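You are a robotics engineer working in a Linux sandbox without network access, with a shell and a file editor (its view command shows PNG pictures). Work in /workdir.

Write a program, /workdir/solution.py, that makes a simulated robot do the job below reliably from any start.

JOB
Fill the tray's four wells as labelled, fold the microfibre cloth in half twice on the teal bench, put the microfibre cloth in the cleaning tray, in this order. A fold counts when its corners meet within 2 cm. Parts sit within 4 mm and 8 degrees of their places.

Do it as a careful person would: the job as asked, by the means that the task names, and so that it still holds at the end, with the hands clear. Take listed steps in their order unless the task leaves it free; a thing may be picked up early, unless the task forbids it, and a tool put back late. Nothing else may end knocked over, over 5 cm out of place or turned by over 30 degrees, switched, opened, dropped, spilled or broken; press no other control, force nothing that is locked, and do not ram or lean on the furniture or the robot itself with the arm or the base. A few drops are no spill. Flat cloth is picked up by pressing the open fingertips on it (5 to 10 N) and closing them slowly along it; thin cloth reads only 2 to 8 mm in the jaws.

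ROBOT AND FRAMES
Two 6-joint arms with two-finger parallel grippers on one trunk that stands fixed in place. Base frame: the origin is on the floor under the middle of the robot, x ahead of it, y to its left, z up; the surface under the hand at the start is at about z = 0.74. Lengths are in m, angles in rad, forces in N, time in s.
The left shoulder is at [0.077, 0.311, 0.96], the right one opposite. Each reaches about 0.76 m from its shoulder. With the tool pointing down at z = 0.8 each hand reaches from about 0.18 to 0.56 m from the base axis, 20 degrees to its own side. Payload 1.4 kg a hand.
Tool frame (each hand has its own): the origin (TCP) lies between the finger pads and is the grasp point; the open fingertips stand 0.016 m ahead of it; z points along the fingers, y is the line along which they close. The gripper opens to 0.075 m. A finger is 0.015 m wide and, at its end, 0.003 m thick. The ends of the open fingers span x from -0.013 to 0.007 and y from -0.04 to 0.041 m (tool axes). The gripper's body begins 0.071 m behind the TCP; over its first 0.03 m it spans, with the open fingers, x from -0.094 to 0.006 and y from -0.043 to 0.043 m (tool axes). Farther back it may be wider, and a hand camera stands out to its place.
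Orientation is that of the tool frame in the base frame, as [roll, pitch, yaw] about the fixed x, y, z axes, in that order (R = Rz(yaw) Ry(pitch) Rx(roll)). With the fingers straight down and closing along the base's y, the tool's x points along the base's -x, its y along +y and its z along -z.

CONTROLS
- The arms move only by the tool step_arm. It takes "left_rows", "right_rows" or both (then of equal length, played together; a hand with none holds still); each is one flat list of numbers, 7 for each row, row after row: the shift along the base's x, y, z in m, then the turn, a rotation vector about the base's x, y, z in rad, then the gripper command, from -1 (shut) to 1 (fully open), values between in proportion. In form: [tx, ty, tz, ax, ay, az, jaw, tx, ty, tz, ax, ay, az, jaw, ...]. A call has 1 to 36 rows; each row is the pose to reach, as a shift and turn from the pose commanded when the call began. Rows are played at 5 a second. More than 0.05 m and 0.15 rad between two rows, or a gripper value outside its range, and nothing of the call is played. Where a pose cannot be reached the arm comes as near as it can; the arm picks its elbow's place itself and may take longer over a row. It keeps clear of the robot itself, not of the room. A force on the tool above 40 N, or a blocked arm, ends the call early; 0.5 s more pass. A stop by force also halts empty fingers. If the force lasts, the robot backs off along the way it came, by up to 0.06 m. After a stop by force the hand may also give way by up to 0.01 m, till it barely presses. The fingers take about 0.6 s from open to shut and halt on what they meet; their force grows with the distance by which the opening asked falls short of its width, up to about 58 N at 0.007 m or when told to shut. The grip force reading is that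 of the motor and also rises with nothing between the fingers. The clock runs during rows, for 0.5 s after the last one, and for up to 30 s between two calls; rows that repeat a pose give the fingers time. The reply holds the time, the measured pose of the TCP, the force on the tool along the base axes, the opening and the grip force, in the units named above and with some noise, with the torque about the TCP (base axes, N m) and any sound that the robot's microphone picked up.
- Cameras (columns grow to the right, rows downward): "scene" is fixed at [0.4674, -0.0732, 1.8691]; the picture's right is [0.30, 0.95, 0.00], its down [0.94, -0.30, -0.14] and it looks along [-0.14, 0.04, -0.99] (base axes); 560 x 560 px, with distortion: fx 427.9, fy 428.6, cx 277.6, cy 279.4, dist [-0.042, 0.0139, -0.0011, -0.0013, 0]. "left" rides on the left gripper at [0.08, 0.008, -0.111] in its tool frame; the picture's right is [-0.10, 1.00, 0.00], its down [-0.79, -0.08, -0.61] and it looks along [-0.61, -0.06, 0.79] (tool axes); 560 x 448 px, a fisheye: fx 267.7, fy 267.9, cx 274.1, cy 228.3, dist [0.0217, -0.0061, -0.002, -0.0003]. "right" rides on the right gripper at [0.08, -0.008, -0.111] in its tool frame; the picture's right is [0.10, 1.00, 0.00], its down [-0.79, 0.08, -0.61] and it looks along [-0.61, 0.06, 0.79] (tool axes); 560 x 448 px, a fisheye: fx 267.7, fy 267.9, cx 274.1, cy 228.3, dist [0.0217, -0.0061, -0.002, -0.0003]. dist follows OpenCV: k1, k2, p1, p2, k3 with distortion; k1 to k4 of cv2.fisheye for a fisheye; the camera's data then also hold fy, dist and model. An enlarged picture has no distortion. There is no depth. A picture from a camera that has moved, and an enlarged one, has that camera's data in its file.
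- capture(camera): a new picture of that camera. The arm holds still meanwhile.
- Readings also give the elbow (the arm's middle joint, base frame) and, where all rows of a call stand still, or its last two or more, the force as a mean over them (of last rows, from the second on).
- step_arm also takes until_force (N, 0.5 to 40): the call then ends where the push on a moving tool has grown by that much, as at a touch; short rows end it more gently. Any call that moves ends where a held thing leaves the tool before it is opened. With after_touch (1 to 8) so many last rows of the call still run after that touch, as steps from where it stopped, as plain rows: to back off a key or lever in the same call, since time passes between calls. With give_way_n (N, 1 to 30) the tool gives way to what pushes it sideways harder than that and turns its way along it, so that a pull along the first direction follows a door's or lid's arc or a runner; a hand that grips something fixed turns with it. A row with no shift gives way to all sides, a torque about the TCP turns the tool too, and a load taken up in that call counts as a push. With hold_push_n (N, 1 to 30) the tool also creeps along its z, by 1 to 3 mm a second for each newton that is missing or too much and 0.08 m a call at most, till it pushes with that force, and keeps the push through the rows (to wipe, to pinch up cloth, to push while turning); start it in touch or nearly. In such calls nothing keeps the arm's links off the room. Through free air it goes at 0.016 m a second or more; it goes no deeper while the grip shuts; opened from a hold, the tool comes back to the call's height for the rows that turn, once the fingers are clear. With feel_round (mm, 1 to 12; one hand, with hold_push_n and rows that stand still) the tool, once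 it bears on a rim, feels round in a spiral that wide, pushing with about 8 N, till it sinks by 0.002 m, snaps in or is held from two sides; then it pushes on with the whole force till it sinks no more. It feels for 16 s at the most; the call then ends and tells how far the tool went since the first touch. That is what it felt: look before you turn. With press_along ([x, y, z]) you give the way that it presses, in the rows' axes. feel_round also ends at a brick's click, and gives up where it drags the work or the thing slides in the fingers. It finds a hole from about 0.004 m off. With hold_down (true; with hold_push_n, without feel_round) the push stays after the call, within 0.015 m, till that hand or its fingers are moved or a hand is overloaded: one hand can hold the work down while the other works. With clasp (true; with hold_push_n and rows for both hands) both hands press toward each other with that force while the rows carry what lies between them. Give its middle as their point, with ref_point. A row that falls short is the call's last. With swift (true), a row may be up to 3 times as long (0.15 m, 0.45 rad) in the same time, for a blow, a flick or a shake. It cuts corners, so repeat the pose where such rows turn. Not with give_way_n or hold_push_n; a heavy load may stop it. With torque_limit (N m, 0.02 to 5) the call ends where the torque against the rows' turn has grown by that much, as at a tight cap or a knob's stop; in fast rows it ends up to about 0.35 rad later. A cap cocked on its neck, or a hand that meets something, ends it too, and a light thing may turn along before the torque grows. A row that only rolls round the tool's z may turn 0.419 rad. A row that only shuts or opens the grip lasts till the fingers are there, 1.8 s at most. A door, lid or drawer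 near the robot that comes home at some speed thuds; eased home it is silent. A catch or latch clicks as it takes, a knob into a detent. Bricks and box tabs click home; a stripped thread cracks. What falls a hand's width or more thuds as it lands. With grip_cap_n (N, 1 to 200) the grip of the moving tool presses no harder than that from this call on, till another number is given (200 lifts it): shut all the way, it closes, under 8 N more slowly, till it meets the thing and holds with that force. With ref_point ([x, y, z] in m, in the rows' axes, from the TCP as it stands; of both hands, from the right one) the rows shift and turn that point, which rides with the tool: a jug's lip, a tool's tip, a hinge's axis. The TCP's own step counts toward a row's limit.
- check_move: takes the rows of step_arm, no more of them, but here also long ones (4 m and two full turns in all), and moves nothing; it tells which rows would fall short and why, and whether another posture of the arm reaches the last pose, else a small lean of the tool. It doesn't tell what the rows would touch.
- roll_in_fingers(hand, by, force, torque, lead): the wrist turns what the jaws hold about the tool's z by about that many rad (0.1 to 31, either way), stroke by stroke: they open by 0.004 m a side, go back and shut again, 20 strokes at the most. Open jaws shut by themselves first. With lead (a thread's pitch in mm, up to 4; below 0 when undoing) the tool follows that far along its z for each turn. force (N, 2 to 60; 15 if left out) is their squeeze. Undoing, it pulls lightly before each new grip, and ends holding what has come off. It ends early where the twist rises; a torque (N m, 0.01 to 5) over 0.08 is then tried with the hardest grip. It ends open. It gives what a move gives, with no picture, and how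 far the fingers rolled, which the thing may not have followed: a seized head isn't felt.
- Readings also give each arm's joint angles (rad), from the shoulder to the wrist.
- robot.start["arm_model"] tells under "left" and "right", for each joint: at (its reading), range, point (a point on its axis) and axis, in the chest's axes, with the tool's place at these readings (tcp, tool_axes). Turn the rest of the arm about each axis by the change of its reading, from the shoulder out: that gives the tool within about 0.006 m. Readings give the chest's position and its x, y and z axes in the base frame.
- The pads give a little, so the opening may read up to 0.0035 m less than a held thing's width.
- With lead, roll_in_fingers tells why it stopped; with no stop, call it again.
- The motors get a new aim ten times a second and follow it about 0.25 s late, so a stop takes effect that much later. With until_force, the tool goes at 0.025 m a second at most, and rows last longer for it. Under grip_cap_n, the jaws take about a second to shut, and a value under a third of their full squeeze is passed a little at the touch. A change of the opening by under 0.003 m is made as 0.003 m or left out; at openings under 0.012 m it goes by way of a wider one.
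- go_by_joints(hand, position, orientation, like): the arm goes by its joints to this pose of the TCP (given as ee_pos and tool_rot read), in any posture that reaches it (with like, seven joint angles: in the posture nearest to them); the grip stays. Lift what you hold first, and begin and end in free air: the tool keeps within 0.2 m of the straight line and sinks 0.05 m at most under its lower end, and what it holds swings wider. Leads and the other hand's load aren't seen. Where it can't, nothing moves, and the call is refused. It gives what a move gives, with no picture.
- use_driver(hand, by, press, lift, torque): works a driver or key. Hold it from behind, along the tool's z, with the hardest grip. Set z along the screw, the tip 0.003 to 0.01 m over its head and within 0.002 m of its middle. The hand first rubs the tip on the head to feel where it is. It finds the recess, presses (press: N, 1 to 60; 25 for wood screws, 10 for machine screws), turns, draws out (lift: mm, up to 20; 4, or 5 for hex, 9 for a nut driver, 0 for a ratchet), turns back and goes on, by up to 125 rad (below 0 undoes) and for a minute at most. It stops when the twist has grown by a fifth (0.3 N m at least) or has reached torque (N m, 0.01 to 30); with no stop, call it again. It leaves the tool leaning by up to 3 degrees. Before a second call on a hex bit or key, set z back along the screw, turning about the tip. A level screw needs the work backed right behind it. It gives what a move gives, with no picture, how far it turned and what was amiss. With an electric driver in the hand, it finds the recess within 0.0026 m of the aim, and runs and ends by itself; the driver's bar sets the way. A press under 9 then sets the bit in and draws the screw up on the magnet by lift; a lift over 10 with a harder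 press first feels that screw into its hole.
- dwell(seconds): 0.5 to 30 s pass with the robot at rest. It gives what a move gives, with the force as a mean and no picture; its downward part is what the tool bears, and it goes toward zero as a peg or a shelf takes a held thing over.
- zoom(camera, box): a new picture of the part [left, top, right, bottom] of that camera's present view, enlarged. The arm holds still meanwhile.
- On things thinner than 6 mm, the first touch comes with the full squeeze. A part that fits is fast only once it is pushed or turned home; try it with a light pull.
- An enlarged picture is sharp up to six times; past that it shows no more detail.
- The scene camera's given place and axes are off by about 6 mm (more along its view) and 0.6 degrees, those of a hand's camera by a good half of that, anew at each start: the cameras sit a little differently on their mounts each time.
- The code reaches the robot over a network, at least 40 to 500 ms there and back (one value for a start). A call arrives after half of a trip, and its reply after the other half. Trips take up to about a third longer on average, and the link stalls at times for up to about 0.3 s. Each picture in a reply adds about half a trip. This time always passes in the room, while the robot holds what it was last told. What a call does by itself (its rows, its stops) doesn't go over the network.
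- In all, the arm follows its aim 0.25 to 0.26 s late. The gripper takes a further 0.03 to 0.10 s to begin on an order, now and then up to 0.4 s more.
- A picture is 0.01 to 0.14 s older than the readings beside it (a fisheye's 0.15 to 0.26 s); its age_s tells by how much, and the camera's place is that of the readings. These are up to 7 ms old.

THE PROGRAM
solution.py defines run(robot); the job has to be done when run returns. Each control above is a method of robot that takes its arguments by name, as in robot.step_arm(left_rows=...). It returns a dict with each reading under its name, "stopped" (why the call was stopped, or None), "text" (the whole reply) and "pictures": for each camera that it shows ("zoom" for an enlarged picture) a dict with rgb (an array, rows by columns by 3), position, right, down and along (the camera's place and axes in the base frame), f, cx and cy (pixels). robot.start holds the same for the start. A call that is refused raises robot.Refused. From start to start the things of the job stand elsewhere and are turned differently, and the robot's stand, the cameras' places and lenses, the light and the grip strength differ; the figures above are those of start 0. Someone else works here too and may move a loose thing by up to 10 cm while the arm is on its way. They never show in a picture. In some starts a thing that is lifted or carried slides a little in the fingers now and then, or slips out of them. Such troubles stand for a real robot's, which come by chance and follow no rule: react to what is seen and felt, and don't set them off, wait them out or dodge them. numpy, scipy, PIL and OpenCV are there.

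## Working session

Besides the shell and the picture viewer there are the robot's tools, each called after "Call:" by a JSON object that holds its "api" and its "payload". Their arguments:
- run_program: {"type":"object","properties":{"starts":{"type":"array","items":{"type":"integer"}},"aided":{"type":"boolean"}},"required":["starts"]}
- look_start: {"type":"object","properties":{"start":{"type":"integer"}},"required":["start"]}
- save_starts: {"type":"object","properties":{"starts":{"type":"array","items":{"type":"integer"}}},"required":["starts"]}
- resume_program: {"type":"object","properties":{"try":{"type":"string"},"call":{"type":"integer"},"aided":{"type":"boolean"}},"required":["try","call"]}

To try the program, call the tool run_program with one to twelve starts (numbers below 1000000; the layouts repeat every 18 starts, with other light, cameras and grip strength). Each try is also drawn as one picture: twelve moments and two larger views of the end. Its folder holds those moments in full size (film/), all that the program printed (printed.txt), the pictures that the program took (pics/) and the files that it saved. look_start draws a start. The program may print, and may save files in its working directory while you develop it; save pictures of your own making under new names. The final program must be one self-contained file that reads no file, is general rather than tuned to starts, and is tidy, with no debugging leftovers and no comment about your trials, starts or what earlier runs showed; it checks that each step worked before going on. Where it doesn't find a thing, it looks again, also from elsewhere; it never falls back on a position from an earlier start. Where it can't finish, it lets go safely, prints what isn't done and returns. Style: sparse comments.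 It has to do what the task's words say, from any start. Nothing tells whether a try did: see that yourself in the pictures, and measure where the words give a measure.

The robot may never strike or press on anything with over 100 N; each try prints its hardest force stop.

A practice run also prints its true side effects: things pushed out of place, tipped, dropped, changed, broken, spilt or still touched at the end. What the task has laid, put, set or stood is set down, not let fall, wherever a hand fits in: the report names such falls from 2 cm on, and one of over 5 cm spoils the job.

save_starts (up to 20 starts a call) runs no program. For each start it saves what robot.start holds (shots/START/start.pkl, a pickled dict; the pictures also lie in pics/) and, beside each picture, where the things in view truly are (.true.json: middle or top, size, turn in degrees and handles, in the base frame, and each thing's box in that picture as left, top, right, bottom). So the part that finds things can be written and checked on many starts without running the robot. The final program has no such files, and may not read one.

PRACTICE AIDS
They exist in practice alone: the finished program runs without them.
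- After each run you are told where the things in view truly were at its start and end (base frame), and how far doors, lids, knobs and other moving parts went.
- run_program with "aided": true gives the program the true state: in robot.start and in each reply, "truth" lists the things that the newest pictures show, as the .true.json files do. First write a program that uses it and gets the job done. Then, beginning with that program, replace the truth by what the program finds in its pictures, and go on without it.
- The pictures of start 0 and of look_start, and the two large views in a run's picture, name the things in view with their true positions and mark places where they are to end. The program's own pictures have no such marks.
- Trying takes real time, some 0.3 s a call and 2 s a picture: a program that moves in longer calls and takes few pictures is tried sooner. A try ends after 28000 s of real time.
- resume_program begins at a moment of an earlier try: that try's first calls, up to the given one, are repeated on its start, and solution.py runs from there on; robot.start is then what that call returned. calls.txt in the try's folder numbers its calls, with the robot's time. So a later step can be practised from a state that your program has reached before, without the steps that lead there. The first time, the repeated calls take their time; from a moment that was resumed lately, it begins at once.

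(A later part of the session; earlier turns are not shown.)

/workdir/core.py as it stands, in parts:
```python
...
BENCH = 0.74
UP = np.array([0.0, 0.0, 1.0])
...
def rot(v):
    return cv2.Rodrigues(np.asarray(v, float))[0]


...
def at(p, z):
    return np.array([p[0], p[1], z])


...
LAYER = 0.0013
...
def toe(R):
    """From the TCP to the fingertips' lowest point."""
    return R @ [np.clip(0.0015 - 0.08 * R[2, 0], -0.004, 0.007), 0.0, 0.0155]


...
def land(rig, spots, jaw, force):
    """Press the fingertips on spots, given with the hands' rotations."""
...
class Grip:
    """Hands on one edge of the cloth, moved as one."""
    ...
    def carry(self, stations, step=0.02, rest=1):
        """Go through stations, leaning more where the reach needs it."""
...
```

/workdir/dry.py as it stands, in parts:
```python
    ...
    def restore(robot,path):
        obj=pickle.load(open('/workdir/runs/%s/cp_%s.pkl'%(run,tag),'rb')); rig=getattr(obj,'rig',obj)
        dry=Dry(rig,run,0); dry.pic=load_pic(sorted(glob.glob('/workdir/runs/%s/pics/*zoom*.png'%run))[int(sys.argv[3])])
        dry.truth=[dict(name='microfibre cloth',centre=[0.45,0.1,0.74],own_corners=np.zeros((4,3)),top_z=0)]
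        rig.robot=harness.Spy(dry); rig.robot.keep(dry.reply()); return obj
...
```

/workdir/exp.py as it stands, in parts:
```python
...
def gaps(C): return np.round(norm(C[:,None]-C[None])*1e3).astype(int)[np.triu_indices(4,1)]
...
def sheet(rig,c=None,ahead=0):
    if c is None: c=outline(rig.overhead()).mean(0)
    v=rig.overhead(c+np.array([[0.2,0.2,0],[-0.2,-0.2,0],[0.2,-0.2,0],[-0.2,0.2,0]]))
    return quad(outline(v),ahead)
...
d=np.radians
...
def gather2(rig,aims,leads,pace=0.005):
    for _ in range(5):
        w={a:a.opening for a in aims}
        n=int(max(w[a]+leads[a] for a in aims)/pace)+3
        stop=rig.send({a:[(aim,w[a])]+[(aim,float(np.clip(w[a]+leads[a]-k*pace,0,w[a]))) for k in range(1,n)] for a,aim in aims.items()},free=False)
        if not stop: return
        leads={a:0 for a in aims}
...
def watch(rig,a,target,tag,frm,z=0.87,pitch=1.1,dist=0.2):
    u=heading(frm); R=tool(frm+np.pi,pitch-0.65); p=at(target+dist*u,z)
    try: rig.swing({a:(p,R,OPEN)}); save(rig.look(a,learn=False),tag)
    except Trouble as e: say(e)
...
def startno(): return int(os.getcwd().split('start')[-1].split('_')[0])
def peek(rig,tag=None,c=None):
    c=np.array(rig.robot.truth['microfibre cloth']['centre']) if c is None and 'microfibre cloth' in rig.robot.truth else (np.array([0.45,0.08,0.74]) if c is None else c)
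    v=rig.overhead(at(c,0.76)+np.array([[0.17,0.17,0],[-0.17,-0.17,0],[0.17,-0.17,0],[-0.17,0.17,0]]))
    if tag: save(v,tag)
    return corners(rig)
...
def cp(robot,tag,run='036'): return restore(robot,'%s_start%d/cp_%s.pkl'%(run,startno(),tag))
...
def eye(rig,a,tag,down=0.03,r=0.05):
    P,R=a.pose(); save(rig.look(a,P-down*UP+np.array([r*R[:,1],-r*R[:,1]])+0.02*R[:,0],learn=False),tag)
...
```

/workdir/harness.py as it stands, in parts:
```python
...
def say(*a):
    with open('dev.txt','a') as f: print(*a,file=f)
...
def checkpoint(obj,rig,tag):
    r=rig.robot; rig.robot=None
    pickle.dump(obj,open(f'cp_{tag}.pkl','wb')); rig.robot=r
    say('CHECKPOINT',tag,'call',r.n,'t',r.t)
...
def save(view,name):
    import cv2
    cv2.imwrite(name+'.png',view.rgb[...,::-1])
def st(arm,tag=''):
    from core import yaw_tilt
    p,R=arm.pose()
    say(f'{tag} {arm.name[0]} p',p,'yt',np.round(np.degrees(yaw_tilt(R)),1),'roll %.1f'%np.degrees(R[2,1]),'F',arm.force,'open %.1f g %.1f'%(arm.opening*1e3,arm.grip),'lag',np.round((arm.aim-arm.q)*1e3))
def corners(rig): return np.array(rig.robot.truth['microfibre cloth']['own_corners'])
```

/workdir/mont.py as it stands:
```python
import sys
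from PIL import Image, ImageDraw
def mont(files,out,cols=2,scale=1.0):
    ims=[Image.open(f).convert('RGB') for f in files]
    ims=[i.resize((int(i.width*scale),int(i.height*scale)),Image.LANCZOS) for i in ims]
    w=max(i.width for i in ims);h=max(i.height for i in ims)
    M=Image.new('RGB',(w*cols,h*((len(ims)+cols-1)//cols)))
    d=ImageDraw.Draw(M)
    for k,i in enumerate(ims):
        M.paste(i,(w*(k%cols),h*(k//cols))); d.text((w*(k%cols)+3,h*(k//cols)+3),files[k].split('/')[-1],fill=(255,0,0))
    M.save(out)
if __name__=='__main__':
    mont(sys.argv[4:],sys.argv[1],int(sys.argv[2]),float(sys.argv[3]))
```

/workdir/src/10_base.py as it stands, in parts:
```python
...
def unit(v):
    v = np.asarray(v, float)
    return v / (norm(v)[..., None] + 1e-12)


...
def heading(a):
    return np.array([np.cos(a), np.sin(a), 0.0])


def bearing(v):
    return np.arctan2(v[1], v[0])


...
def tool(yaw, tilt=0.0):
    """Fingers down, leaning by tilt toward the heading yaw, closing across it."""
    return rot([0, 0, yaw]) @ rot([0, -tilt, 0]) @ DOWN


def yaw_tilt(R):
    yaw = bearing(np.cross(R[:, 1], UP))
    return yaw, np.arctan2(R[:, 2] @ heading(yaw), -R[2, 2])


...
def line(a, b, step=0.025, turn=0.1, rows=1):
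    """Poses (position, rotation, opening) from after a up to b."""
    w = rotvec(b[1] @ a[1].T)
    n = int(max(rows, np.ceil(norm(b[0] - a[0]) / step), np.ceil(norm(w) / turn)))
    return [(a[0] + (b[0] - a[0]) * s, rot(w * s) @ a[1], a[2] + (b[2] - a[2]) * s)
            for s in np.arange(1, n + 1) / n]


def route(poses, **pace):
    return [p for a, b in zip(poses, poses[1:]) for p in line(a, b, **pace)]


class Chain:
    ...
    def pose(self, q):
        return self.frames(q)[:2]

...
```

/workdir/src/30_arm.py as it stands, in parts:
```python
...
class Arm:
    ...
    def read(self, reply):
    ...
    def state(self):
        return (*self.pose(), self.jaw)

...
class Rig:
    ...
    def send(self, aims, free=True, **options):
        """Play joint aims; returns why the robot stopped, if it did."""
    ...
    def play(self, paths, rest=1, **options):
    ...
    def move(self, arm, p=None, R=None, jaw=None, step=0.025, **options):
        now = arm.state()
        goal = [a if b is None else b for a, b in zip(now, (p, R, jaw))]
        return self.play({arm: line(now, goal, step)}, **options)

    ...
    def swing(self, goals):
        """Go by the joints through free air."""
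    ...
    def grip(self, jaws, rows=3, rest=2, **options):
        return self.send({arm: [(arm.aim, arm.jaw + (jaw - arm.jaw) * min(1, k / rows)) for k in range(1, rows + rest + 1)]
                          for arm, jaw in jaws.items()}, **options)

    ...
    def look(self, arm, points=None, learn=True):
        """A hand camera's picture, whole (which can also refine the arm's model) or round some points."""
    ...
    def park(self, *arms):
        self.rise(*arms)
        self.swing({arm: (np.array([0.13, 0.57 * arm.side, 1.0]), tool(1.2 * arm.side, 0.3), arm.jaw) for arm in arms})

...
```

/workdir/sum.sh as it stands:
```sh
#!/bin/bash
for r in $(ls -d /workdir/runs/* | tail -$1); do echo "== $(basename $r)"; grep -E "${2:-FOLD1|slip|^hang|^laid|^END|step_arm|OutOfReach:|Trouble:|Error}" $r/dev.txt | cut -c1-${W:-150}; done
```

```bash
cd /workdir && W=190 ./sum.sh 2 "before|press|shut|scooped|lifted|rim|laid|END|step_arm|Reach:|Error"; rm -f tmp/m.png; python mont.py tmp/m.png 5 0.5 runs/054_start154/{t0,t1,t2,l,e}.png runs/055_start172/{t0,t1,t2,l,e}.png
```

```text
== 054_start154
before max 21 along [10  0 -1 -8] across [-4 -1 -4  8] up [2 4 6 1]
press r p [0.3316 0.0813 0.7626] yt [92.9 14.8] roll -6.9 F [-0.7 -0.3 14.1] open 42.4 g 0.1 lag [-12.  77.  25. -17. -23.  17.]
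shut r p [0.3395 0.0806 0.762 ] yt [93.2 13.6] roll -5.7 F [-5.6 -2.6  6.9] open 2.2 g 16.4 lag [-22.  62.  -4.   9.  11. -22.]
scooped max 23 along [15 -4 -8 -3] across [-4  0 -3  8] up [4 4 6 1] moved [  0.  -7. -11.   0.]
lifted max 22 along [15 -4 -7 -3] across [-4 -1 -1  7] up [4 4 6 1]
rim max 38 along [ 19   0 -19   0] across [-5 -3  1  6] up [4 4 5 1]
   [20 step_arm t=184.4] ["right hand out of reach, approached as far as the arm can: row 2 (row 2: the arm would meet the robot's body; short by 0.007 m and 0.035 rad)"]
laid max 38 along [ 19   0 -19   0] across [-4 -3  0  6] up [4 4 5 1]
END max 37 along [ 19   0 -18  -1] across [-4 -3  0  6] up [4 4 5 1]
== 055_start172
before max 20 along [ 7  1 -3 -5] across [ 8 -6  5 -8] up [3 4 6 1]
press r p [ 0.3801 -0.0116  0.7602] yt [-16.1  10.2] roll 7.6 F [-0.6  1.1 11. ] open 42.3 g 0.1 lag [ -3.  54.  27.   4.  47. -12.]
shut r p [0.3817 0.0005 0.7616] yt [-16.3   8.9] roll 6.9 F [-1.7 -4.2  7.8] open 3.6 g 55.9 lag [ 17.  52. -11.  17.  15.  18.]
scooped max 19 along [12 -7  0 -5] across [-4 -3  4  3] up [4 5 6 1] moved [-12. -16. -18. -10.]
lifted max 19 along [ 8  1 -3 -4] across [10 -7  1 -4] up [4 5 6 1]
rim max 20 along [ 3  3  1 -6] across [12 -6 -7  2] up [4 4 6 1]
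laid max 32 along [  3   4   5 -13] across [ 10  -8 -14  12] up [ 8  9 11  5]
END max 28 along [  3   4   4 -13] across [ 10  -9 -12  11] up [ 8  9 10  5]
```

View /workdir/tmp/m.png

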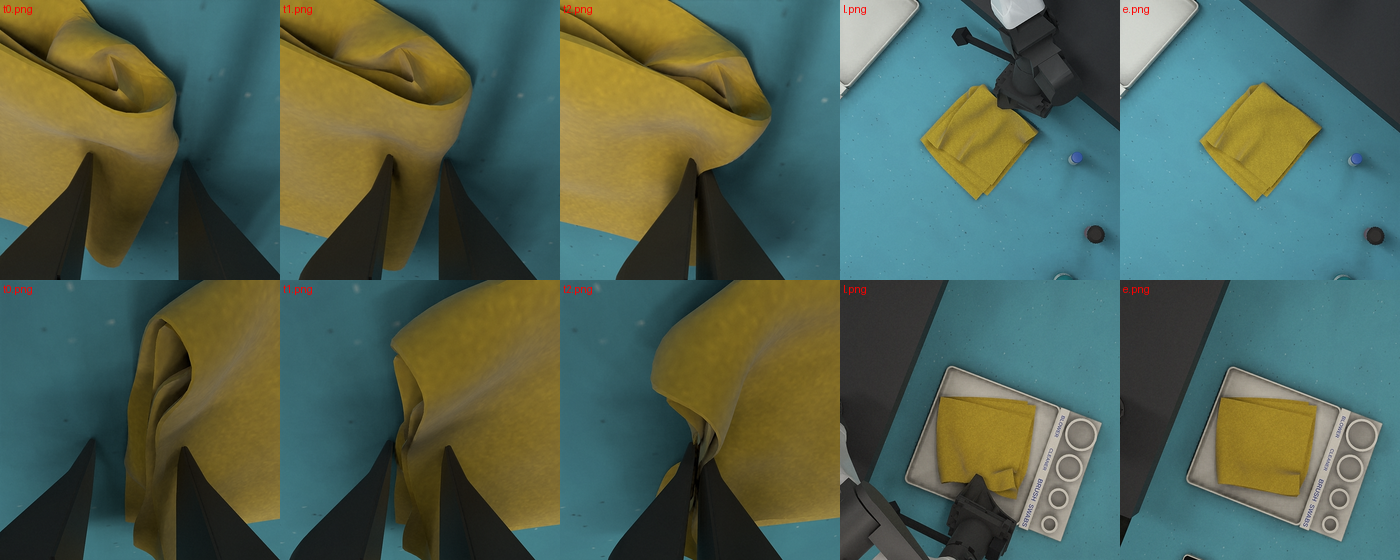

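```bash
cd /workdir && grep -H "CHECKPOINT f2" runs/036_start{136,137,173}/dev.txt runs/053_*/dev.txt | sed 's/dev.txt:CHECKPOINT f2//'; cat >> exp.py <<'EOF'
def rel3(C,u):
    v=np.cross(UP,u); D=C-C.mean(0); f=lambda x: np.round(x*1e3).astype(int)
    return 'max %2d diag %s lat %s up %s'%(gaps(C).max(),f(D@u),f(D@v),f(C[:,2]-BENCH))
def straddle(rig,a,K,u,D=0.02,w=0.074,force=5,tilt=0,tag='k',flip=0):
    R=tool(bearing(u)+flip*np.pi,d(tilt)); spot=at(K-D*u,BENCH)
    rig.swing({a:(at(spot,0.83),R,w)})
    aims=land(rig,{a:(spot,R)},w,force); Z=lambda t: save(rig.look(a,at(spot,0.75)+np.array([0.05*R[:,1],-0.05*R[:,1]]),learn=False),tag+t)
    Z('0'); rig.send({a:[(aims[a],j) for j in np.linspace(w,0.03,9)]+[(aims[a],0.03)]},free=False); Z('1')
    gather2(rig,aims,{a:0}); rig.grip({a:0},1,2,free=False); st(a,'shut'); Z('2'); say('pinched',rel3(peek(rig),u))
    return Z
def square_test(rig,a,tilt):
    C=peek(rig,'b'); K=C.mean(0); u=unit(at(K-np.array(rig.robot.truth['microfibre cloth']['centre']),0)); say('before',rel3(C,u))
    Z=straddle(rig,a,K,u,tilt=tilt); checkpoint((rig),rig,'g3')
    P,R=a.pose(); rig.move(a,P+0.04*UP-0.0*u,step=0.01); say('lifted',rel3(peek(rig),u)); Z('3')
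    rig.move(a,P+0.003*UP,step=0.01); rig.grip({a:0.03},4,1); rig.move(a,P+0.07*UP-0.03*u); rig.park(a); say('END',rel3(peek(rig,'e'),u))
EOF
cat > solution.py <<'EOF'
import sys; sys.path.insert(0,'/workdir')
from exp import *
@guarded
def run(robot):
    rig=cp(robot,'f2')
    if startno() in (136,172): square_test(rig,rig.left,5)
    else: square_test(rig,rig.right,38)
EOF
```

```text
runs/036_start136/ call 84 t 172.6
runs/036_start137/ call 82 t 172.3
runs/036_start173/ call 80 t 184.1
runs/053_start190/ call 81 t 161.9
runs/053_start191/ call 83 t 172.9
runs/053_start202/ call 84 t 164.8
runs/053_start206/ call 81 t 170.3
runs/053_start208/ call 80 t 164.0
```

Call:
{"api": "resume_program", "payload": {"try": "036_start136", "call": 84, "aided": true}}

```text
start 136: the program ran to its end; ended at 212 s after 22 calls; force stops 0; side effects: none; picture: runs/056_start136/film.png
truly, at the start (base frame, m): air blower middle [0.205, 0.399, 0.792], turned -126.0 degrees; screen cleaner middle [0.426, 0.351, 0.794], turned -79.0 degrees; dust brush middle [0.328, 0.337, 0.781], turned 8.0 degrees; swab tube middle [0.248, 0.232, 0.779], turned -112.0 degrees; microfibre cloth middle [0.441, 0.057, 0.742], its own corners [[0.249, 0.17, 0.741], [0.324, -0.133, 0.741], [0.633, -0.053, 0.741], [0.557, 0.242, 0.741]], 99% lying open; teal bench top [0.498, -0.275, 0.74], turned -90.0 degrees; tray top [0.313, -0.265, 0.744], turned -90.0 degrees; cleaning tray middle [0.35, -0.265, 0.754], turned -90.0 degrees
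truly, at the end (base frame, m): air blower middle [0.205, 0.399, 0.792], turned -126.0 degrees; screen cleaner middle [0.426, 0.351, 0.794], turned -79.0 degrees; dust brush middle [0.328, 0.337, 0.781], turned 8.0 degrees; swab tube middle [0.248, 0.232, 0.779], turned -112.0 degrees; microfibre cloth middle [0.415, 0.091, 0.745], its own corners [[0.505, 0.144, 0.742], [0.503, 0.147, 0.745], [0.492, 0.161, 0.748], [0.49, 0.158, 0.741]], 26% lying open; teal bench top [0.498, -0.275, 0.74], turned -90.0 degrees; tray top [0.313, -0.265, 0.744], turned -90.0 degrees; bridge bar middle [0.214, -0.665, 0.745], turned -90.0 degrees; white phone middle [0.283, -0.54, 0.745], turned -90.0 degrees; thumb nut middle [0.27, -0.665, 0.747], turned 0.0 degrees; thumb nut middle [0.328, -0.665, 0.747], turned 0.0 degrees; pressure plate middle [0.283, -0.79, 0.748], turned -90.0 degrees; green pad middle [0.423, -0.5, 0.744], turned 0.0 degrees
```

Call:
{"api": "resume_program", "payload": {"try": "036_start137", "call": 82, "aided": true}}

```text
start 137: the program ran to its end; ended at 221 s after 22 calls; force stops 0; side effects: none; picture: runs/057_start137/film.png
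truly, at the start (base frame, m): air blower middle [0.444, 0.444, 0.792], turned -100.0 degrees; screen cleaner middle [0.265, 0.491, 0.794], turned -112.0 degrees; dust brush middle [0.248, 0.429, 0.781], turned -83.0 degrees; swab tube middle [0.235, 0.329, 0.779], turned -120.0 degrees; microfibre cloth middle [0.398, 0.103, 0.742], its own corners [[0.239, 0.259, 0.741], [0.239, -0.054, 0.741], [0.558, -0.049, 0.741], [0.554, 0.256, 0.741]], 96% lying open; teal bench top [0.498, -0.225, 0.74], turned -90.0 degrees; tray top [0.313, -0.215, 0.744], turned -90.0 degrees; cleaning tray middle [0.35, -0.215, 0.754], turned -90.0 degrees
truly, at the end (base frame, m): air blower middle [0.444, 0.444, 0.792], turned -100.0 degrees; screen cleaner middle [0.265, 0.491, 0.794], turned -112.0 degrees; dust brush middle [0.248, 0.429, 0.781], turned -83.0 degrees; swab tube middle [0.235, 0.329, 0.779], turned -120.0 degrees; microfibre cloth middle [0.404, 0.093, 0.748], its own corners [[0.479, 0.158, 0.747], [0.479, 0.142, 0.747], [0.488, 0.149, 0.758], [0.477, 0.161, 0.742]], 24% lying open; teal bench top [0.498, -0.225, 0.74], turned -90.0 degrees; tray top [0.313, -0.215, 0.744], turned -90.0 degrees; bridge bar middle [0.214, -0.615, 0.745], turned -90.0 degrees; thumb nut middle [0.27, -0.615, 0.747], turned 0.0 degrees; white phone middle [0.283, -0.49, 0.745], turned -90.0 degrees; thumb nut middle [0.328, -0.615, 0.747], turned 0.0 degrees; pressure plate middle [0.283, -0.74, 0.748], turned -90.0 degrees; green pad middle [0.423, -0.45, 0.744], turned 0.0 degrees; red pad middle [0.423, -0.78, 0.744], turned 0.0 degrees
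```

Call:
{"api": "resume_program", "payload": {"try": "036_start172", "call": 79, "aided": true}}

```text
start 172: the program ran to its end; ended at 194 s after 22 calls; force stops 0; side effects: none; picture: runs/058_start172/film.png
truly, at the start (base frame, m): air blower middle [0.205, 0.399, 0.792], turned -126.0 degrees; screen cleaner middle [0.426, 0.351, 0.794], turned -79.0 degrees; dust brush middle [0.328, 0.337, 0.781], turned 8.0 degrees; swab tube middle [0.248, 0.232, 0.779], turned -112.0 degrees; microfibre cloth middle [0.441, 0.057, 0.742], its own corners [[0.249, 0.17, 0.741], [0.324, -0.133, 0.741], [0.633, -0.053, 0.741], [0.557, 0.242, 0.741]], 99% lying open; teal bench top [0.498, -0.275, 0.74], turned -90.0 degrees; tray top [0.313, -0.265, 0.744], turned -90.0 degrees; cleaning tray middle [0.35, -0.265, 0.754], turned -90.0 degrees
truly, at the end (base frame, m): air blower middle [0.205, 0.399, 0.792], turned -126.0 degrees; screen cleaner middle [0.426, 0.351, 0.794], turned -79.0 degrees; dust brush middle [0.328, 0.337, 0.781], turned 8.0 degrees; swab tube middle [0.248, 0.232, 0.779], turned -112.0 degrees; microfibre cloth middle [0.402, 0.057, 0.747], its own corners [[0.485, 0.116, 0.762], [0.489, 0.108, 0.749], [0.483, 0.118, 0.761], [0.481, 0.112, 0.741]], 24% lying open; teal bench top [0.498, -0.275, 0.74], turned -90.0 degrees; tray top [0.313, -0.265, 0.744], turned -90.0 degrees; bridge bar middle [0.214, -0.665, 0.745], turned -90.0 degrees; white phone middle [0.283, -0.54, 0.745], turned -90.0 degrees; thumb nut middle [0.27, -0.665, 0.747], turned 0.0 degrees; thumb nut middle [0.328, -0.665, 0.747], turned 0.0 degrees; pressure plate middle [0.283, -0.79, 0.748], turned -90.0 degrees; green pad middle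 [0.423, -0.5, 0.744], turned 0.0 degrees
```

```bash
cd /workdir && W=150 ./sum.sh 3 "before|shut|pinched|lifted|END|step_arm|Reach:|Error"; rm -f tmp/m.png; python mont.py tmp/m.png 5 0.5 runs/056_*/{k0,k1,k2,k3,e}.png runs/057_*/{k0,k1,k2,k3,e}.png runs/058_*/{k0,k1,k2,k3,e}.png
```

```text
== 056_start136
before max 29 diag [ 4  0  0 -4] lat [ -9 -14   9  15] up [2 6 4 3]
shut l p [0.4807 0.1443 0.7554] yt [38.6  5. ] roll 0.1 F [-3.2  2.9  7.5] open 3.1 g 14.7 lag [  8.  49. -16.  -5.  -5.  -3.]
pinched max 11 diag [ 3 -1  1 -3] lat [0 0 0 0] up [ 7  8 11  1]
lifted max  9 diag [ 4 -1  1 -4] lat [0 0 0 1] up [38 38 41 33]
END max 22 diag [ 0  1  1 -2] lat [-11  -8  10   9] up [2 5 8 1]
== 057_start137
before max 29 diag [ 2  0  3 -5] lat [-10 -12   5  16] up [2 4 5 1]
shut r p [0.4658 0.1482 0.7534] yt [41.3 37.5] roll 0.5 F [-2.8 -6.1  7.3] open 5.3 g 11.4 lag [  6.  58.   6.  35. -19.   9.]
pinched max 17 diag [ 2 -2  5 -5] lat [ 2 -4  1  1] up [ 2  1 14  1]
lifted max 36 diag [ 0 -3  4 -1] lat [-1 -3  1  3] up [25 22 37  1]
END max 23 diag [ 2 -8  3  3] lat [ 5 -7 -7  9] up [ 7  7 18  2]
== 058_start172
before max 20 diag [10 -2  0 -9] lat [ 3 -5  6 -4] up [3 4 6 1]
   [8 step_arm t=172.7] ['stopped in row 10 (left hand): the held thing left the tool; the commanded pose is now the measured one']
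shut l p [0.4693 0.1046 0.7551] yt [34.5  5.4] roll 0.2 F [ 3.5  1.7 11.6] open 2.9 g 56.0 lag [ 16.  46.  39. -26.   4.   5.]
pinched max 22 diag [-1 -1  3 -1] lat [-1 -1  1  0] up [23  7 20  1]
lifted max 19 diag [ 0 -1  3 -2] lat [-1  0  1  0] up [51 35 48 32]
END max 22 diag [ 2  1  1 -4] lat [ 2 -7  5  1] up [22  9 21  1]
```

View /workdir/tmp/m.png

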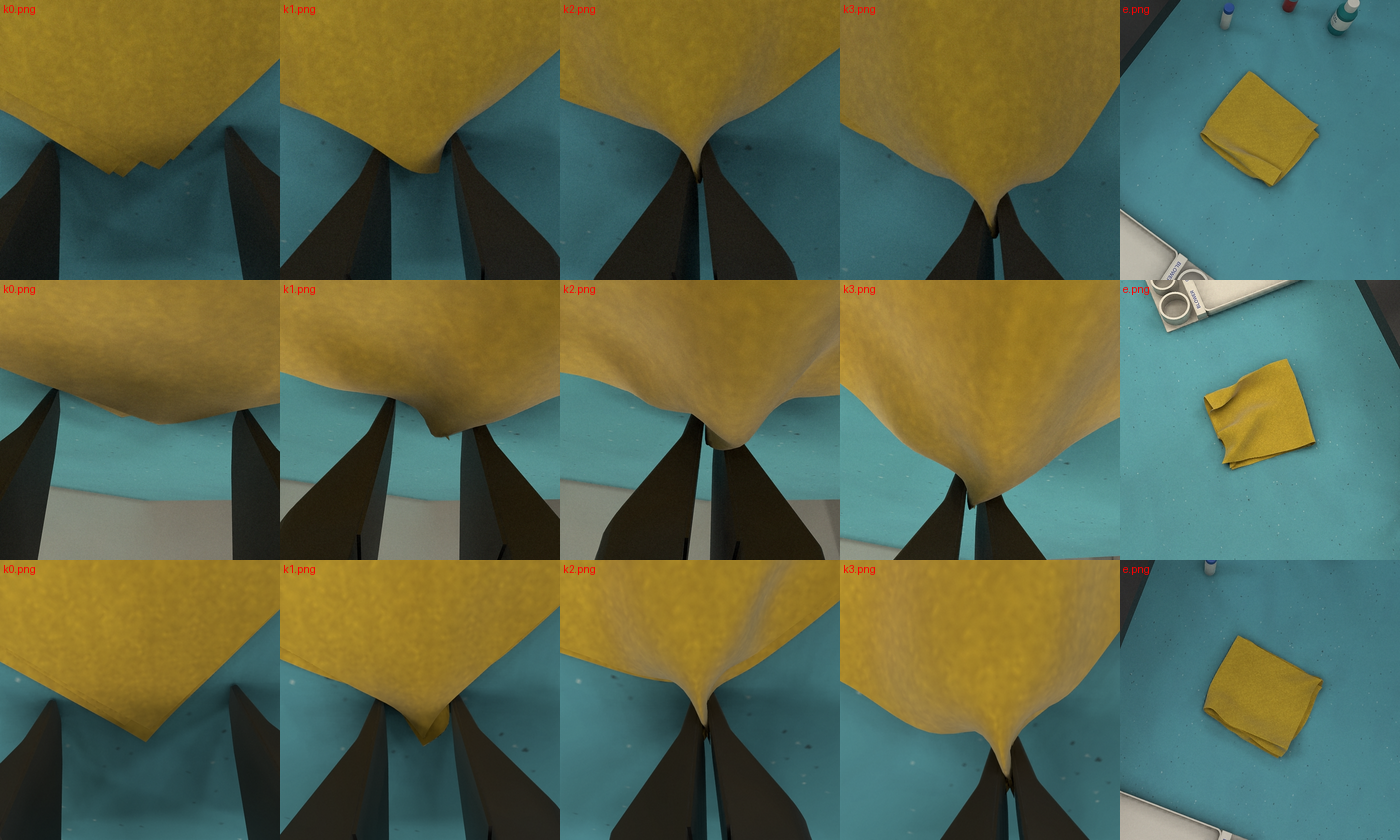

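```bash
cd /workdir && grep -H "CHECKPOINT g3" runs/05[68]_*/dev.txt | sed 's/dev.txt:CHECKPOINT//'; cat >> exp.py <<'EOF'
def tipto(a,p,yaw,tilt,roll=0):
    R=tool(yaw,tilt)@rot([roll,0,0]); return p-R@[0.002,0,0.013],R,a.jaw
def keys_path(a,keys,step=0.012):
    P=[a.state()]+[tipto(a,np.array(k[:3],float),*k[3:]) for k in keys]; return route(P,step=step,turn=0.07)
def hang_test(rig,a):
    p,R=a.pose(); yaw=yaw_tilt(R)[0]; u=heading(yaw); O=np.array([0.29,0.03,BENCH]); S=lambda s,h,t: (*(O+s*u+h*UP),yaw,d(t))
    rig.play({a:keys_path(a,[(*(p-0.04*u+0.08*UP),yaw,d(15)),S(0.05,0.245,25)])}); say('hang',rel3(peek(rig,'u'),u))
    watch(rig,rig.right,O+0.05*u,'w',d(-60),z=0.85,pitch=1.5,dist=0.22); rig.park(rig.right)
    rig.play({a:keys_path(a,[S(-0.02,0.215,25),S(0.04,0.18,25),S(0.205,0.006,25)])}); say('laid',rel3(peek(rig,'l'),u))
    rig.grip({a:0.03},4,1); P=a.pose()[0]; rig.move(a,P+0.07*UP); rig.park(a); say('END',rel3(peek(rig,'e'),u))
EOF
cat > solution.py <<'EOF'
import sys; sys.path.insert(0,'/workdir')
from exp import *
@guarded
def run(robot):
    rig=cp(robot,'g3','056' if startno()==136 else '058'); hang_test(rig,rig.left)
EOF
python dry.py 056_start136 g3 -1 | tail -3; python dry.py 058_start172 g3 -1 | tail -3; tail -3 runs/056_start136/calls.txt | cut -c1-100
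```

```text
runs/056_start136/ g3 call 13 t 195.7
runs/058_start172/ g3 call 13 t 177.1
the right hand cannot reach [ 0.44 -0.13  0.85]
laid max  0 diag [0 0 0 0] lat [0 0 0 0] up [-740 -740 -740 -740]
END max  0 diag [0 0 0 0] lat [0 0 0 0] up [-740 -740 -740 -740]
the right hand cannot reach [ 0.44 -0.13  0.85]
laid max  0 diag [0 0 0 0] lat [0 0 0 0] up [-740 -740 -740 -740]
END max  0 diag [0 0 0 0] lat [0 0 0 0] up [-740 -740 -740 -740]
104 206.4 s step_arm
105 211.9 s step_arm
106 212.0 s zoom
```

```bash
cd /workdir && sed -i "s/'w',d(-60),z=0.85,pitch=1.5,dist=0.22/'w',d(-90),z=0.85,pitch=1.5,dist=0.2/" exp.py && python dry.py 056_start136 g3 -1 | tail -3
```

```text
hang max  0 diag [0 0 0 0] lat [0 0 0 0] up [-740 -740 -740 -740]
laid max  0 diag [0 0 0 0] lat [0 0 0 0] up [-740 -740 -740 -740]
END max  0 diag [0 0 0 0] lat [0 0 0 0] up [-740 -740 -740 -740]
```

Call:
{"api": "resume_program", "payload": {"try": "056_start136", "call": 97, "aided": true}}

```text
start 136: the program ran to its end; ended at 240 s after 13 calls; force stops 0; side effects: none; picture: runs/059_start136/film.png
truly, at the start (base frame, m): air blower middle [0.205, 0.399, 0.792], turned -126.0 degrees; screen cleaner middle [0.426, 0.351, 0.794], turned -79.0 degrees; dust brush middle [0.328, 0.337, 0.781], turned 8.0 degrees; swab tube middle [0.248, 0.232, 0.779], turned -112.0 degrees; microfibre cloth middle [0.441, 0.057, 0.742], its own corners [[0.249, 0.17, 0.741], [0.324, -0.133, 0.741], [0.633, -0.053, 0.741], [0.557, 0.242, 0.741]], 99% lying open; teal bench top [0.498, -0.275, 0.74], turned -90.0 degrees; tray top [0.313, -0.265, 0.744], turned -90.0 degrees; cleaning tray middle [0.35, -0.265, 0.754], turned -90.0 degrees
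truly, at the end (base frame, m): air blower middle [0.205, 0.399, 0.792], turned -126.0 degrees; screen cleaner middle [0.426, 0.351, 0.794], turned -79.0 degrees; dust brush middle [0.328, 0.337, 0.781], turned 8.0 degrees; swab tube middle [0.248, 0.232, 0.779], turned -112.0 degrees; microfibre cloth middle [0.378, 0.101, 0.748], its own corners [[0.466, 0.155, 0.749], [0.468, 0.151, 0.748], [0.462, 0.161, 0.752], [0.457, 0.159, 0.741]], 26% lying open; teal bench top [0.498, -0.275, 0.74], turned -90.0 degrees; tray top [0.313, -0.265, 0.744], turned -90.0 degrees; bridge bar middle [0.214, -0.665, 0.745], turned -90.0 degrees; white phone middle [0.283, -0.54, 0.745], turned -90.0 degrees; thumb nut middle [0.27, -0.665, 0.747], turned 0.0 degrees; thumb nut middle [0.328, -0.665, 0.747], turned 0.0 degrees; pressure plate middle [0.283, -0.79, 0.748], turned -90.0 degrees; green pad middle [0.423, -0.5, 0.744], turned 0.0 degrees
```

Call:
{"api": "resume_program", "payload": {"try": "058_start172", "call": 92, "aided": true}}

```text
start 172: the program ran to its end; ended at 220 s after 13 calls; force stops 0; side effects: none; picture: runs/060_start172/film.png
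truly, at the start (base frame, m): air blower middle [0.205, 0.399, 0.792], turned -126.0 degrees; screen cleaner middle [0.426, 0.351, 0.794], turned -79.0 degrees; dust brush middle [0.328, 0.337, 0.781], turned 8.0 degrees; swab tube middle [0.248, 0.232, 0.779], turned -112.0 degrees; microfibre cloth middle [0.441, 0.057, 0.742], its own corners [[0.249, 0.17, 0.741], [0.324, -0.133, 0.741], [0.633, -0.053, 0.741], [0.557, 0.242, 0.741]], 99% lying open; teal bench top [0.498, -0.275, 0.74], turned -90.0 degrees; tray top [0.313, -0.265, 0.744], turned -90.0 degrees; cleaning tray middle [0.35, -0.265, 0.754], turned -90.0 degrees
truly, at the end (base frame, m): air blower middle [0.205, 0.399, 0.792], turned -126.0 degrees; screen cleaner middle [0.426, 0.351, 0.794], turned -79.0 degrees; dust brush middle [0.328, 0.337, 0.781], turned 8.0 degrees; swab tube middle [0.248, 0.232, 0.779], turned -112.0 degrees; microfibre cloth middle [0.381, 0.096, 0.748], its own corners [[0.466, 0.138, 0.766], [0.468, 0.138, 0.751], [0.466, 0.146, 0.77], [0.466, 0.146, 0.741]], 24% lying open; teal bench top [0.498, -0.275, 0.74], turned -90.0 degrees; tray top [0.313, -0.265, 0.744], turned -90.0 degrees; bridge bar middle [0.214, -0.665, 0.745], turned -90.0 degrees; white phone middle [0.283, -0.54, 0.745], turned -90.0 degrees; thumb nut middle [0.27, -0.665, 0.747], turned 0.0 degrees; thumb nut middle [0.328, -0.665, 0.747], turned 0.0 degrees; pressure plate middle [0.283, -0.79, 0.748], turned -90.0 degrees; green pad middle [0.423, -0.5, 0.744], turned 0.0 degrees
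```

```bash
cd /workdir && W=150 ./sum.sh 2 "hang|laid|END|step_arm|reach|Error"; rm -f tmp/m.png; python mont.py tmp/m.png 4 0.55 runs/059_*/{u,w,l,e}.png runs/060_*/{u,w,l,e}.png
```

```text
== 059_start136
hang max  9 diag [ 3 -1 -1 -1] lat [ 0 -1  0  0] up [247 246 249 240]
laid max 11 diag [ 3 -1 -1 -1] lat [ 0 -1  0  1] up [14 13 16  5]
END max 15 diag [ 1  0  2 -3] lat [-3 -7  4  6] up [ 9  8 12  1]
== 060_start172
hang max 17 diag [-3  1  2  0] lat [ 0 -1  1  0] up [258 243 257 241]
laid max 21 diag [-4  1  1  2] lat [ 0 -1  1  0] up [26 12 26  6]
END max 29 diag [-3 -1  2  2] lat [-3 -4  4  4] up [26 11 30  1]
```

View /workdir/tmp/m.png

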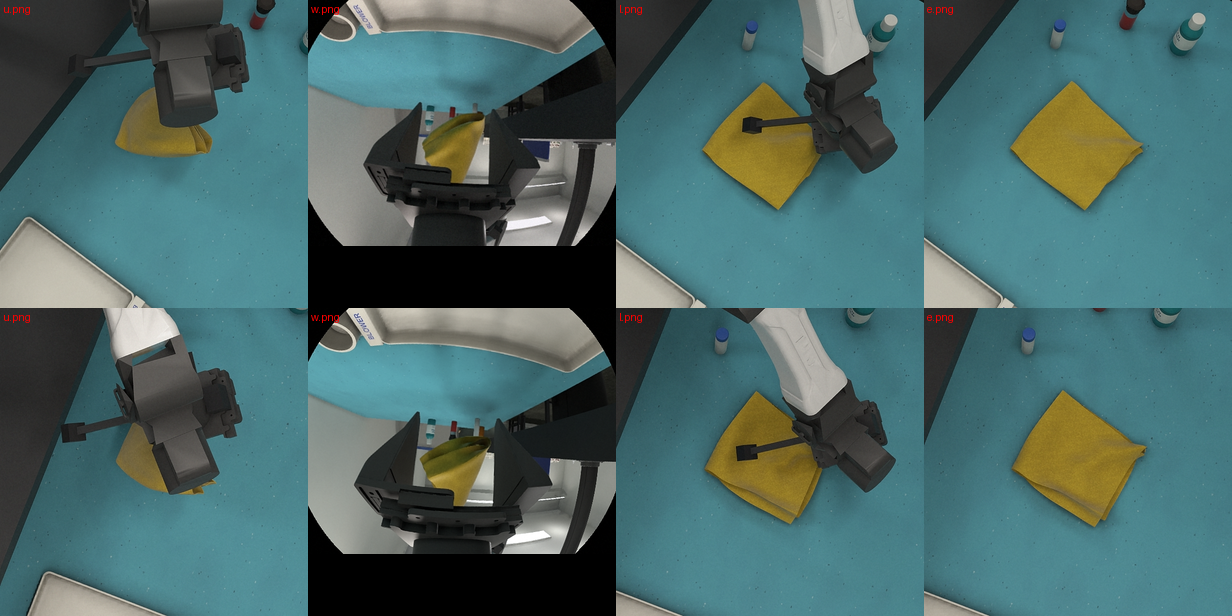

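```bash
cd /workdir && cat >> exp.py <<'EOF'
def corner_pinch(rig,a,K,inward,D=0.018,w=0.06,force=5,tag='k'):
    R=tool(bearing(inward)); spot=at(K+D*inward,BENCH)
    aims=land(rig,{a:(spot,R)},w,force); Z=lambda t: save(rig.look(a,at(spot,0.75)+np.array([0.045*R[:,1],-0.045*R[:,1]]),learn=False),tag+t)
    say('   off',np.round((a.pose()[0]+toe(a.pose()[1])-spot)@rot(bearing(inward)*UP)*1e3,1))
    Z('0'); gather2(rig,aims,{a:0}); rig.grip({a:0},1,2,free=False); st(a,'shut'); Z('1')
def pairs(C,th):
    T=rot(th*UP); f=lambda x: np.round(x@T*1e3).astype(int); return 'held B-T %s free B-T %s'%(f(C[0]-C[3]),f(C[1]-C[2]))
def zfold(rig,K_end=(0.33,0.08),th=d(46),D=0.018):
    L,Rr=rig.arms; C=sheet(rig,ahead=th); ey=unit(at(C[3]-C[2],0)); ex=np.cross(ey,UP); u=-ey; ah=bearing(u)
    say('strip',pairs(corners(rig),ah)); inward=unit(u-ex); K=C[3]; M=C[0]
    rig.swing({L:(at(K+D*inward,0.82),tool(bearing(inward)),0.06)})
    corner_pinch(rig,L,K,inward,D); say('pinched',pairs(peek(rig),ah))
    rig.move(L,L.pose()[0]+0.006*UP)
    G={Rr:(at(K+((M-K)@ex+0.014)*ex+0.016*u,BENCH+LAYER),tool(bearing(ex),d(42)))}
    rig.swing({Rr:(at(G[Rr][0],0.83)-0.03*ex,G[Rr][1],0.04)})
    aims=land(rig,G,0.04,7); gather2(rig,aims,{Rr:0}); rig.grip({Rr:0},1,2,free=False); st(Rr,'shut'); eye(rig,Rr,'m',0.0); peek(rig,'g')
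    pair=Grip(rig,[L,Rr],ah); checkpoint(pair,rig,'g2'); zlay(pair,K_end)
def zlay(pair,K_end):
    rig=pair.rig; L,Rr=rig.arms; m=pair.station
    o=np.array([K_end[0]+0.012,K_end[1]-0.068,BENCH]); S=lambda s,h,r=0: np.r_[o+[s,0,h],0,r]
    pair.carry([m+[0.03,-0.03,0.1,0,0],np.r_[(m[:2]+o[:2])/2+[0.03,0],BENCH+0.26,m[3]/2,0],S(-0.02,0.325)],0.018,rest=4); C=peek(rig,'u'); say('hang',pairs(C,0),np.round((C[1:3]-o)*1e3).astype(int).tolist())
    pair.carry([S(0.05,0.275),S(0.175,0.155)],0.012); C=peek(rig,'v'); say('half',pairs(C,0),np.round((C[1:3]-o)*1e3).astype(int).tolist())
    o=o+at(C[1:3].mean(0)-np.r_[K_end,0],0)
    pair.carry([S(0.12,0.125),S(0.04,0.045)],0.012); C=peek(rig); save(rig.look(L,learn=False),'h'); say('near',pairs(C,0),np.round((C[1:3]-o)*1e3).astype(int).tolist())
    shift=at(C[1:3].mean(0)-C[[0,3]].mean(0),0); goal=np.r_[at(pair.station[:3]+shift,BENCH+0.006),0,0]
    pair.carry([goal+[0.01,0,0.012,0,0],goal],0.008); say('laid',rel3(peek(rig,'l'),heading(d(135))))
    rig.grip({L:0.035,Rr:0.03},4,1); rig.play({a:line(a.state(),(a.pose()[0]+0.06*UP,a.pose()[1],a.jaw),0.012) for a in rig.arms}); rig.park(*rig.arms)
    say('END',rel3(peek(rig,'e'),heading(d(135)))); checkpoint(rig,rig,'f2')
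EOF
cat > solution.py <<'EOF'
import sys; sys.path.insert(0,'/workdir')
from exp import *
@guarded
def run(robot):
    zfold(cp(robot,'f1'))
EOF
python - <<'EOF'
import re
s=open('/workdir/dry.py').read()
s=s.replace("own_corners=np.zeros((4,3))","own_corners=np.tile([0.33,0.08,0.741],(4,1))")
open('/workdir/dry.py','w').write(s)
EOF
ls runs/036_start154/pics | tail -30 | tr '\n' ' '; python dry.py 036_start154 f1 -1 | cut -c1-150 | tail -12
```

```text
053_right.json 053_right.png 054_scene.json 054_scene.png 055_zoom.json 055_zoom.png 069_zoom.json 069_zoom.png 070_scene.json 070_scene.png 071_zoom.json 071_zoom.png 080_scene.json 080_scene.png 081_zoom.json 081_zoom.png 085_left.json 085_left.png 086_right.json 086_right.png 087_scene.json 087_scene.png 088_zoom.json 088_zoom.png 090_zoom.json 090_zoom.png 094_zoom.json 094_zoom.png 101_zoom.json 101_zoom.png strip held B-T [0 0 0] free B-T [0 0 0]
   off [-5.2  1.8  0.6]
shut l p [0.3443 0.1584 0.7561] yt [-51.   -0.6] roll -0.3 F [0 0 0] open 4.0 g 0.0 lag [ 13.  51.  20. -46. -21. -12.]
pinched held B-T [0 0 0] free B-T [0 0 0]
shut r p [0.3126 0.0105 0.7575] yt [81.3 36.5] roll 5.7 F [0 0 0] open 4.0 g 0.0 lag [ 15. 105.  16. -99.  25. -13.]
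hang held B-T [0 0 0] free B-T [0 0 0] [[-12, 68, 1], [-12, 68, 1]]
half held B-T [0 0 0] free B-T [0 0 0] [[-12, 68, 1], [-12, 68, 1]]
near held B-T [0 0 0] free B-T [0 0 0] [[-12, 68, 1], [-12, 68, 1]]
laid max  0 diag [0 0 0 0] lat [0 0 0 0] up [1 1 1 1]
END max  0 diag [0 0 0 0] lat [0 0 0 0] up [1 1 1 1]
```

Call:
{"api": "resume_program", "payload": {"try": "036_start154", "call": 55, "aided": true}}

```text
start 154: the program ran to its end; ended at 185 s after 36 calls; force stops 0; side effects: none; picture: runs/061_start154/film.png
truly, at the start (base frame, m): air blower middle [0.205, 0.399, 0.792], turned -126.0 degrees; screen cleaner middle [0.426, 0.351, 0.794], turned -79.0 degrees; dust brush middle [0.328, 0.337, 0.781], turned 8.0 degrees; swab tube middle [0.248, 0.232, 0.779], turned -112.0 degrees; microfibre cloth middle [0.441, 0.057, 0.742], its own corners [[0.249, 0.17, 0.741], [0.324, -0.133, 0.741], [0.633, -0.053, 0.741], [0.557, 0.242, 0.741]], 99% lying open; teal bench top [0.498, -0.275, 0.74], turned -90.0 degrees; tray top [0.313, -0.265, 0.744], turned -90.0 degrees; cleaning tray middle [0.35, -0.265, 0.754], turned -90.0 degrees
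truly, at the end (base frame, m): air blower middle [0.205, 0.399, 0.792], turned -126.0 degrees; screen cleaner middle [0.432, 0.289, 0.758], turned 135.0 degrees; dust brush middle [0.328, 0.337, 0.781], turned 8.0 degrees; swab tube middle [0.248, 0.232, 0.779], turned -112.0 degrees; microfibre cloth middle [0.45, 0.004, 0.747], its own corners [[0.375, 0.071, 0.742], [0.376, 0.049, 0.741], [0.386, 0.082, 0.741], [0.375, 0.079, 0.756]], 28% lying open; teal bench top [0.498, -0.275, 0.74], turned -90.0 degrees; tray top [0.313, -0.265, 0.744], turned -90.0 degrees; bridge bar middle [0.214, -0.665, 0.745], turned -90.0 degrees; white phone middle [0.283, -0.54, 0.745], turned -90.0 degrees; thumb nut middle [0.27, -0.665, 0.747], turned 0.0 degrees; thumb nut middle [0.328, -0.665, 0.747], turned 0.0 degrees; pressure plate middle [0.283, -0.79, 0.748], turned -90.0 degrees; green pad middle [0.423, -0.5, 0.744], turned 0.0 degrees
```

```bash
cd /workdir && W=170 ./sum.sh 1 "."; rm -f tmp/m.png; python mont.py tmp/m.png 5 0.5 runs/061_*/{k0,k1,m,g,u,v,h,l,e}.png
```

```text
== 061_start154
strip held B-T [-6 -8 -1] free B-T [-4  1 -2]
   off [0.6 1.9 2. ]
shut l p [0.4103 0.2292 0.7577] yt [-89.6  -0.2] roll -0.1 F [-4.4 -0.3  7.7] open 2.8 g 56.4 lag [ -6.  43.  -5. -29.   0.   5.]
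pinched held B-T [ -9  10 -18] free B-T [ 6 -8 -2]
shut r p [0.3214 0.1431 0.7605] yt [45.3 42.8] roll 0.7 F [-2.5 -1.2 13.4] open 4.1 g 13.8 lag [ -9.  77.  32.  98. -18. -13.]
CHECKPOINT g2 call 22 t 143.9
hang held B-T [  1   9 -18] free B-T [  1 -12  -4] [[-16, 72, 45], [-17, 84, 49]]
half held B-T [ -2   8 -19] free B-T [-21 -16   0] [[23, 53, 1], [44, 69, 1]]
near held B-T [ -8   8 -17] free B-T [-10 -32   0] [[-12, 44, 1], [-2, 76, 1]]
laid max 34 diag [ 5 -7  8 -6] lat [ -2  17 -14  -1] up [11  1  1 28]
END max 34 diag [  3 -14   3   8] lat [  2  16 -14  -4] up [ 2  1  1 16]
CHECKPOINT f2 call 36 t 184.5
```

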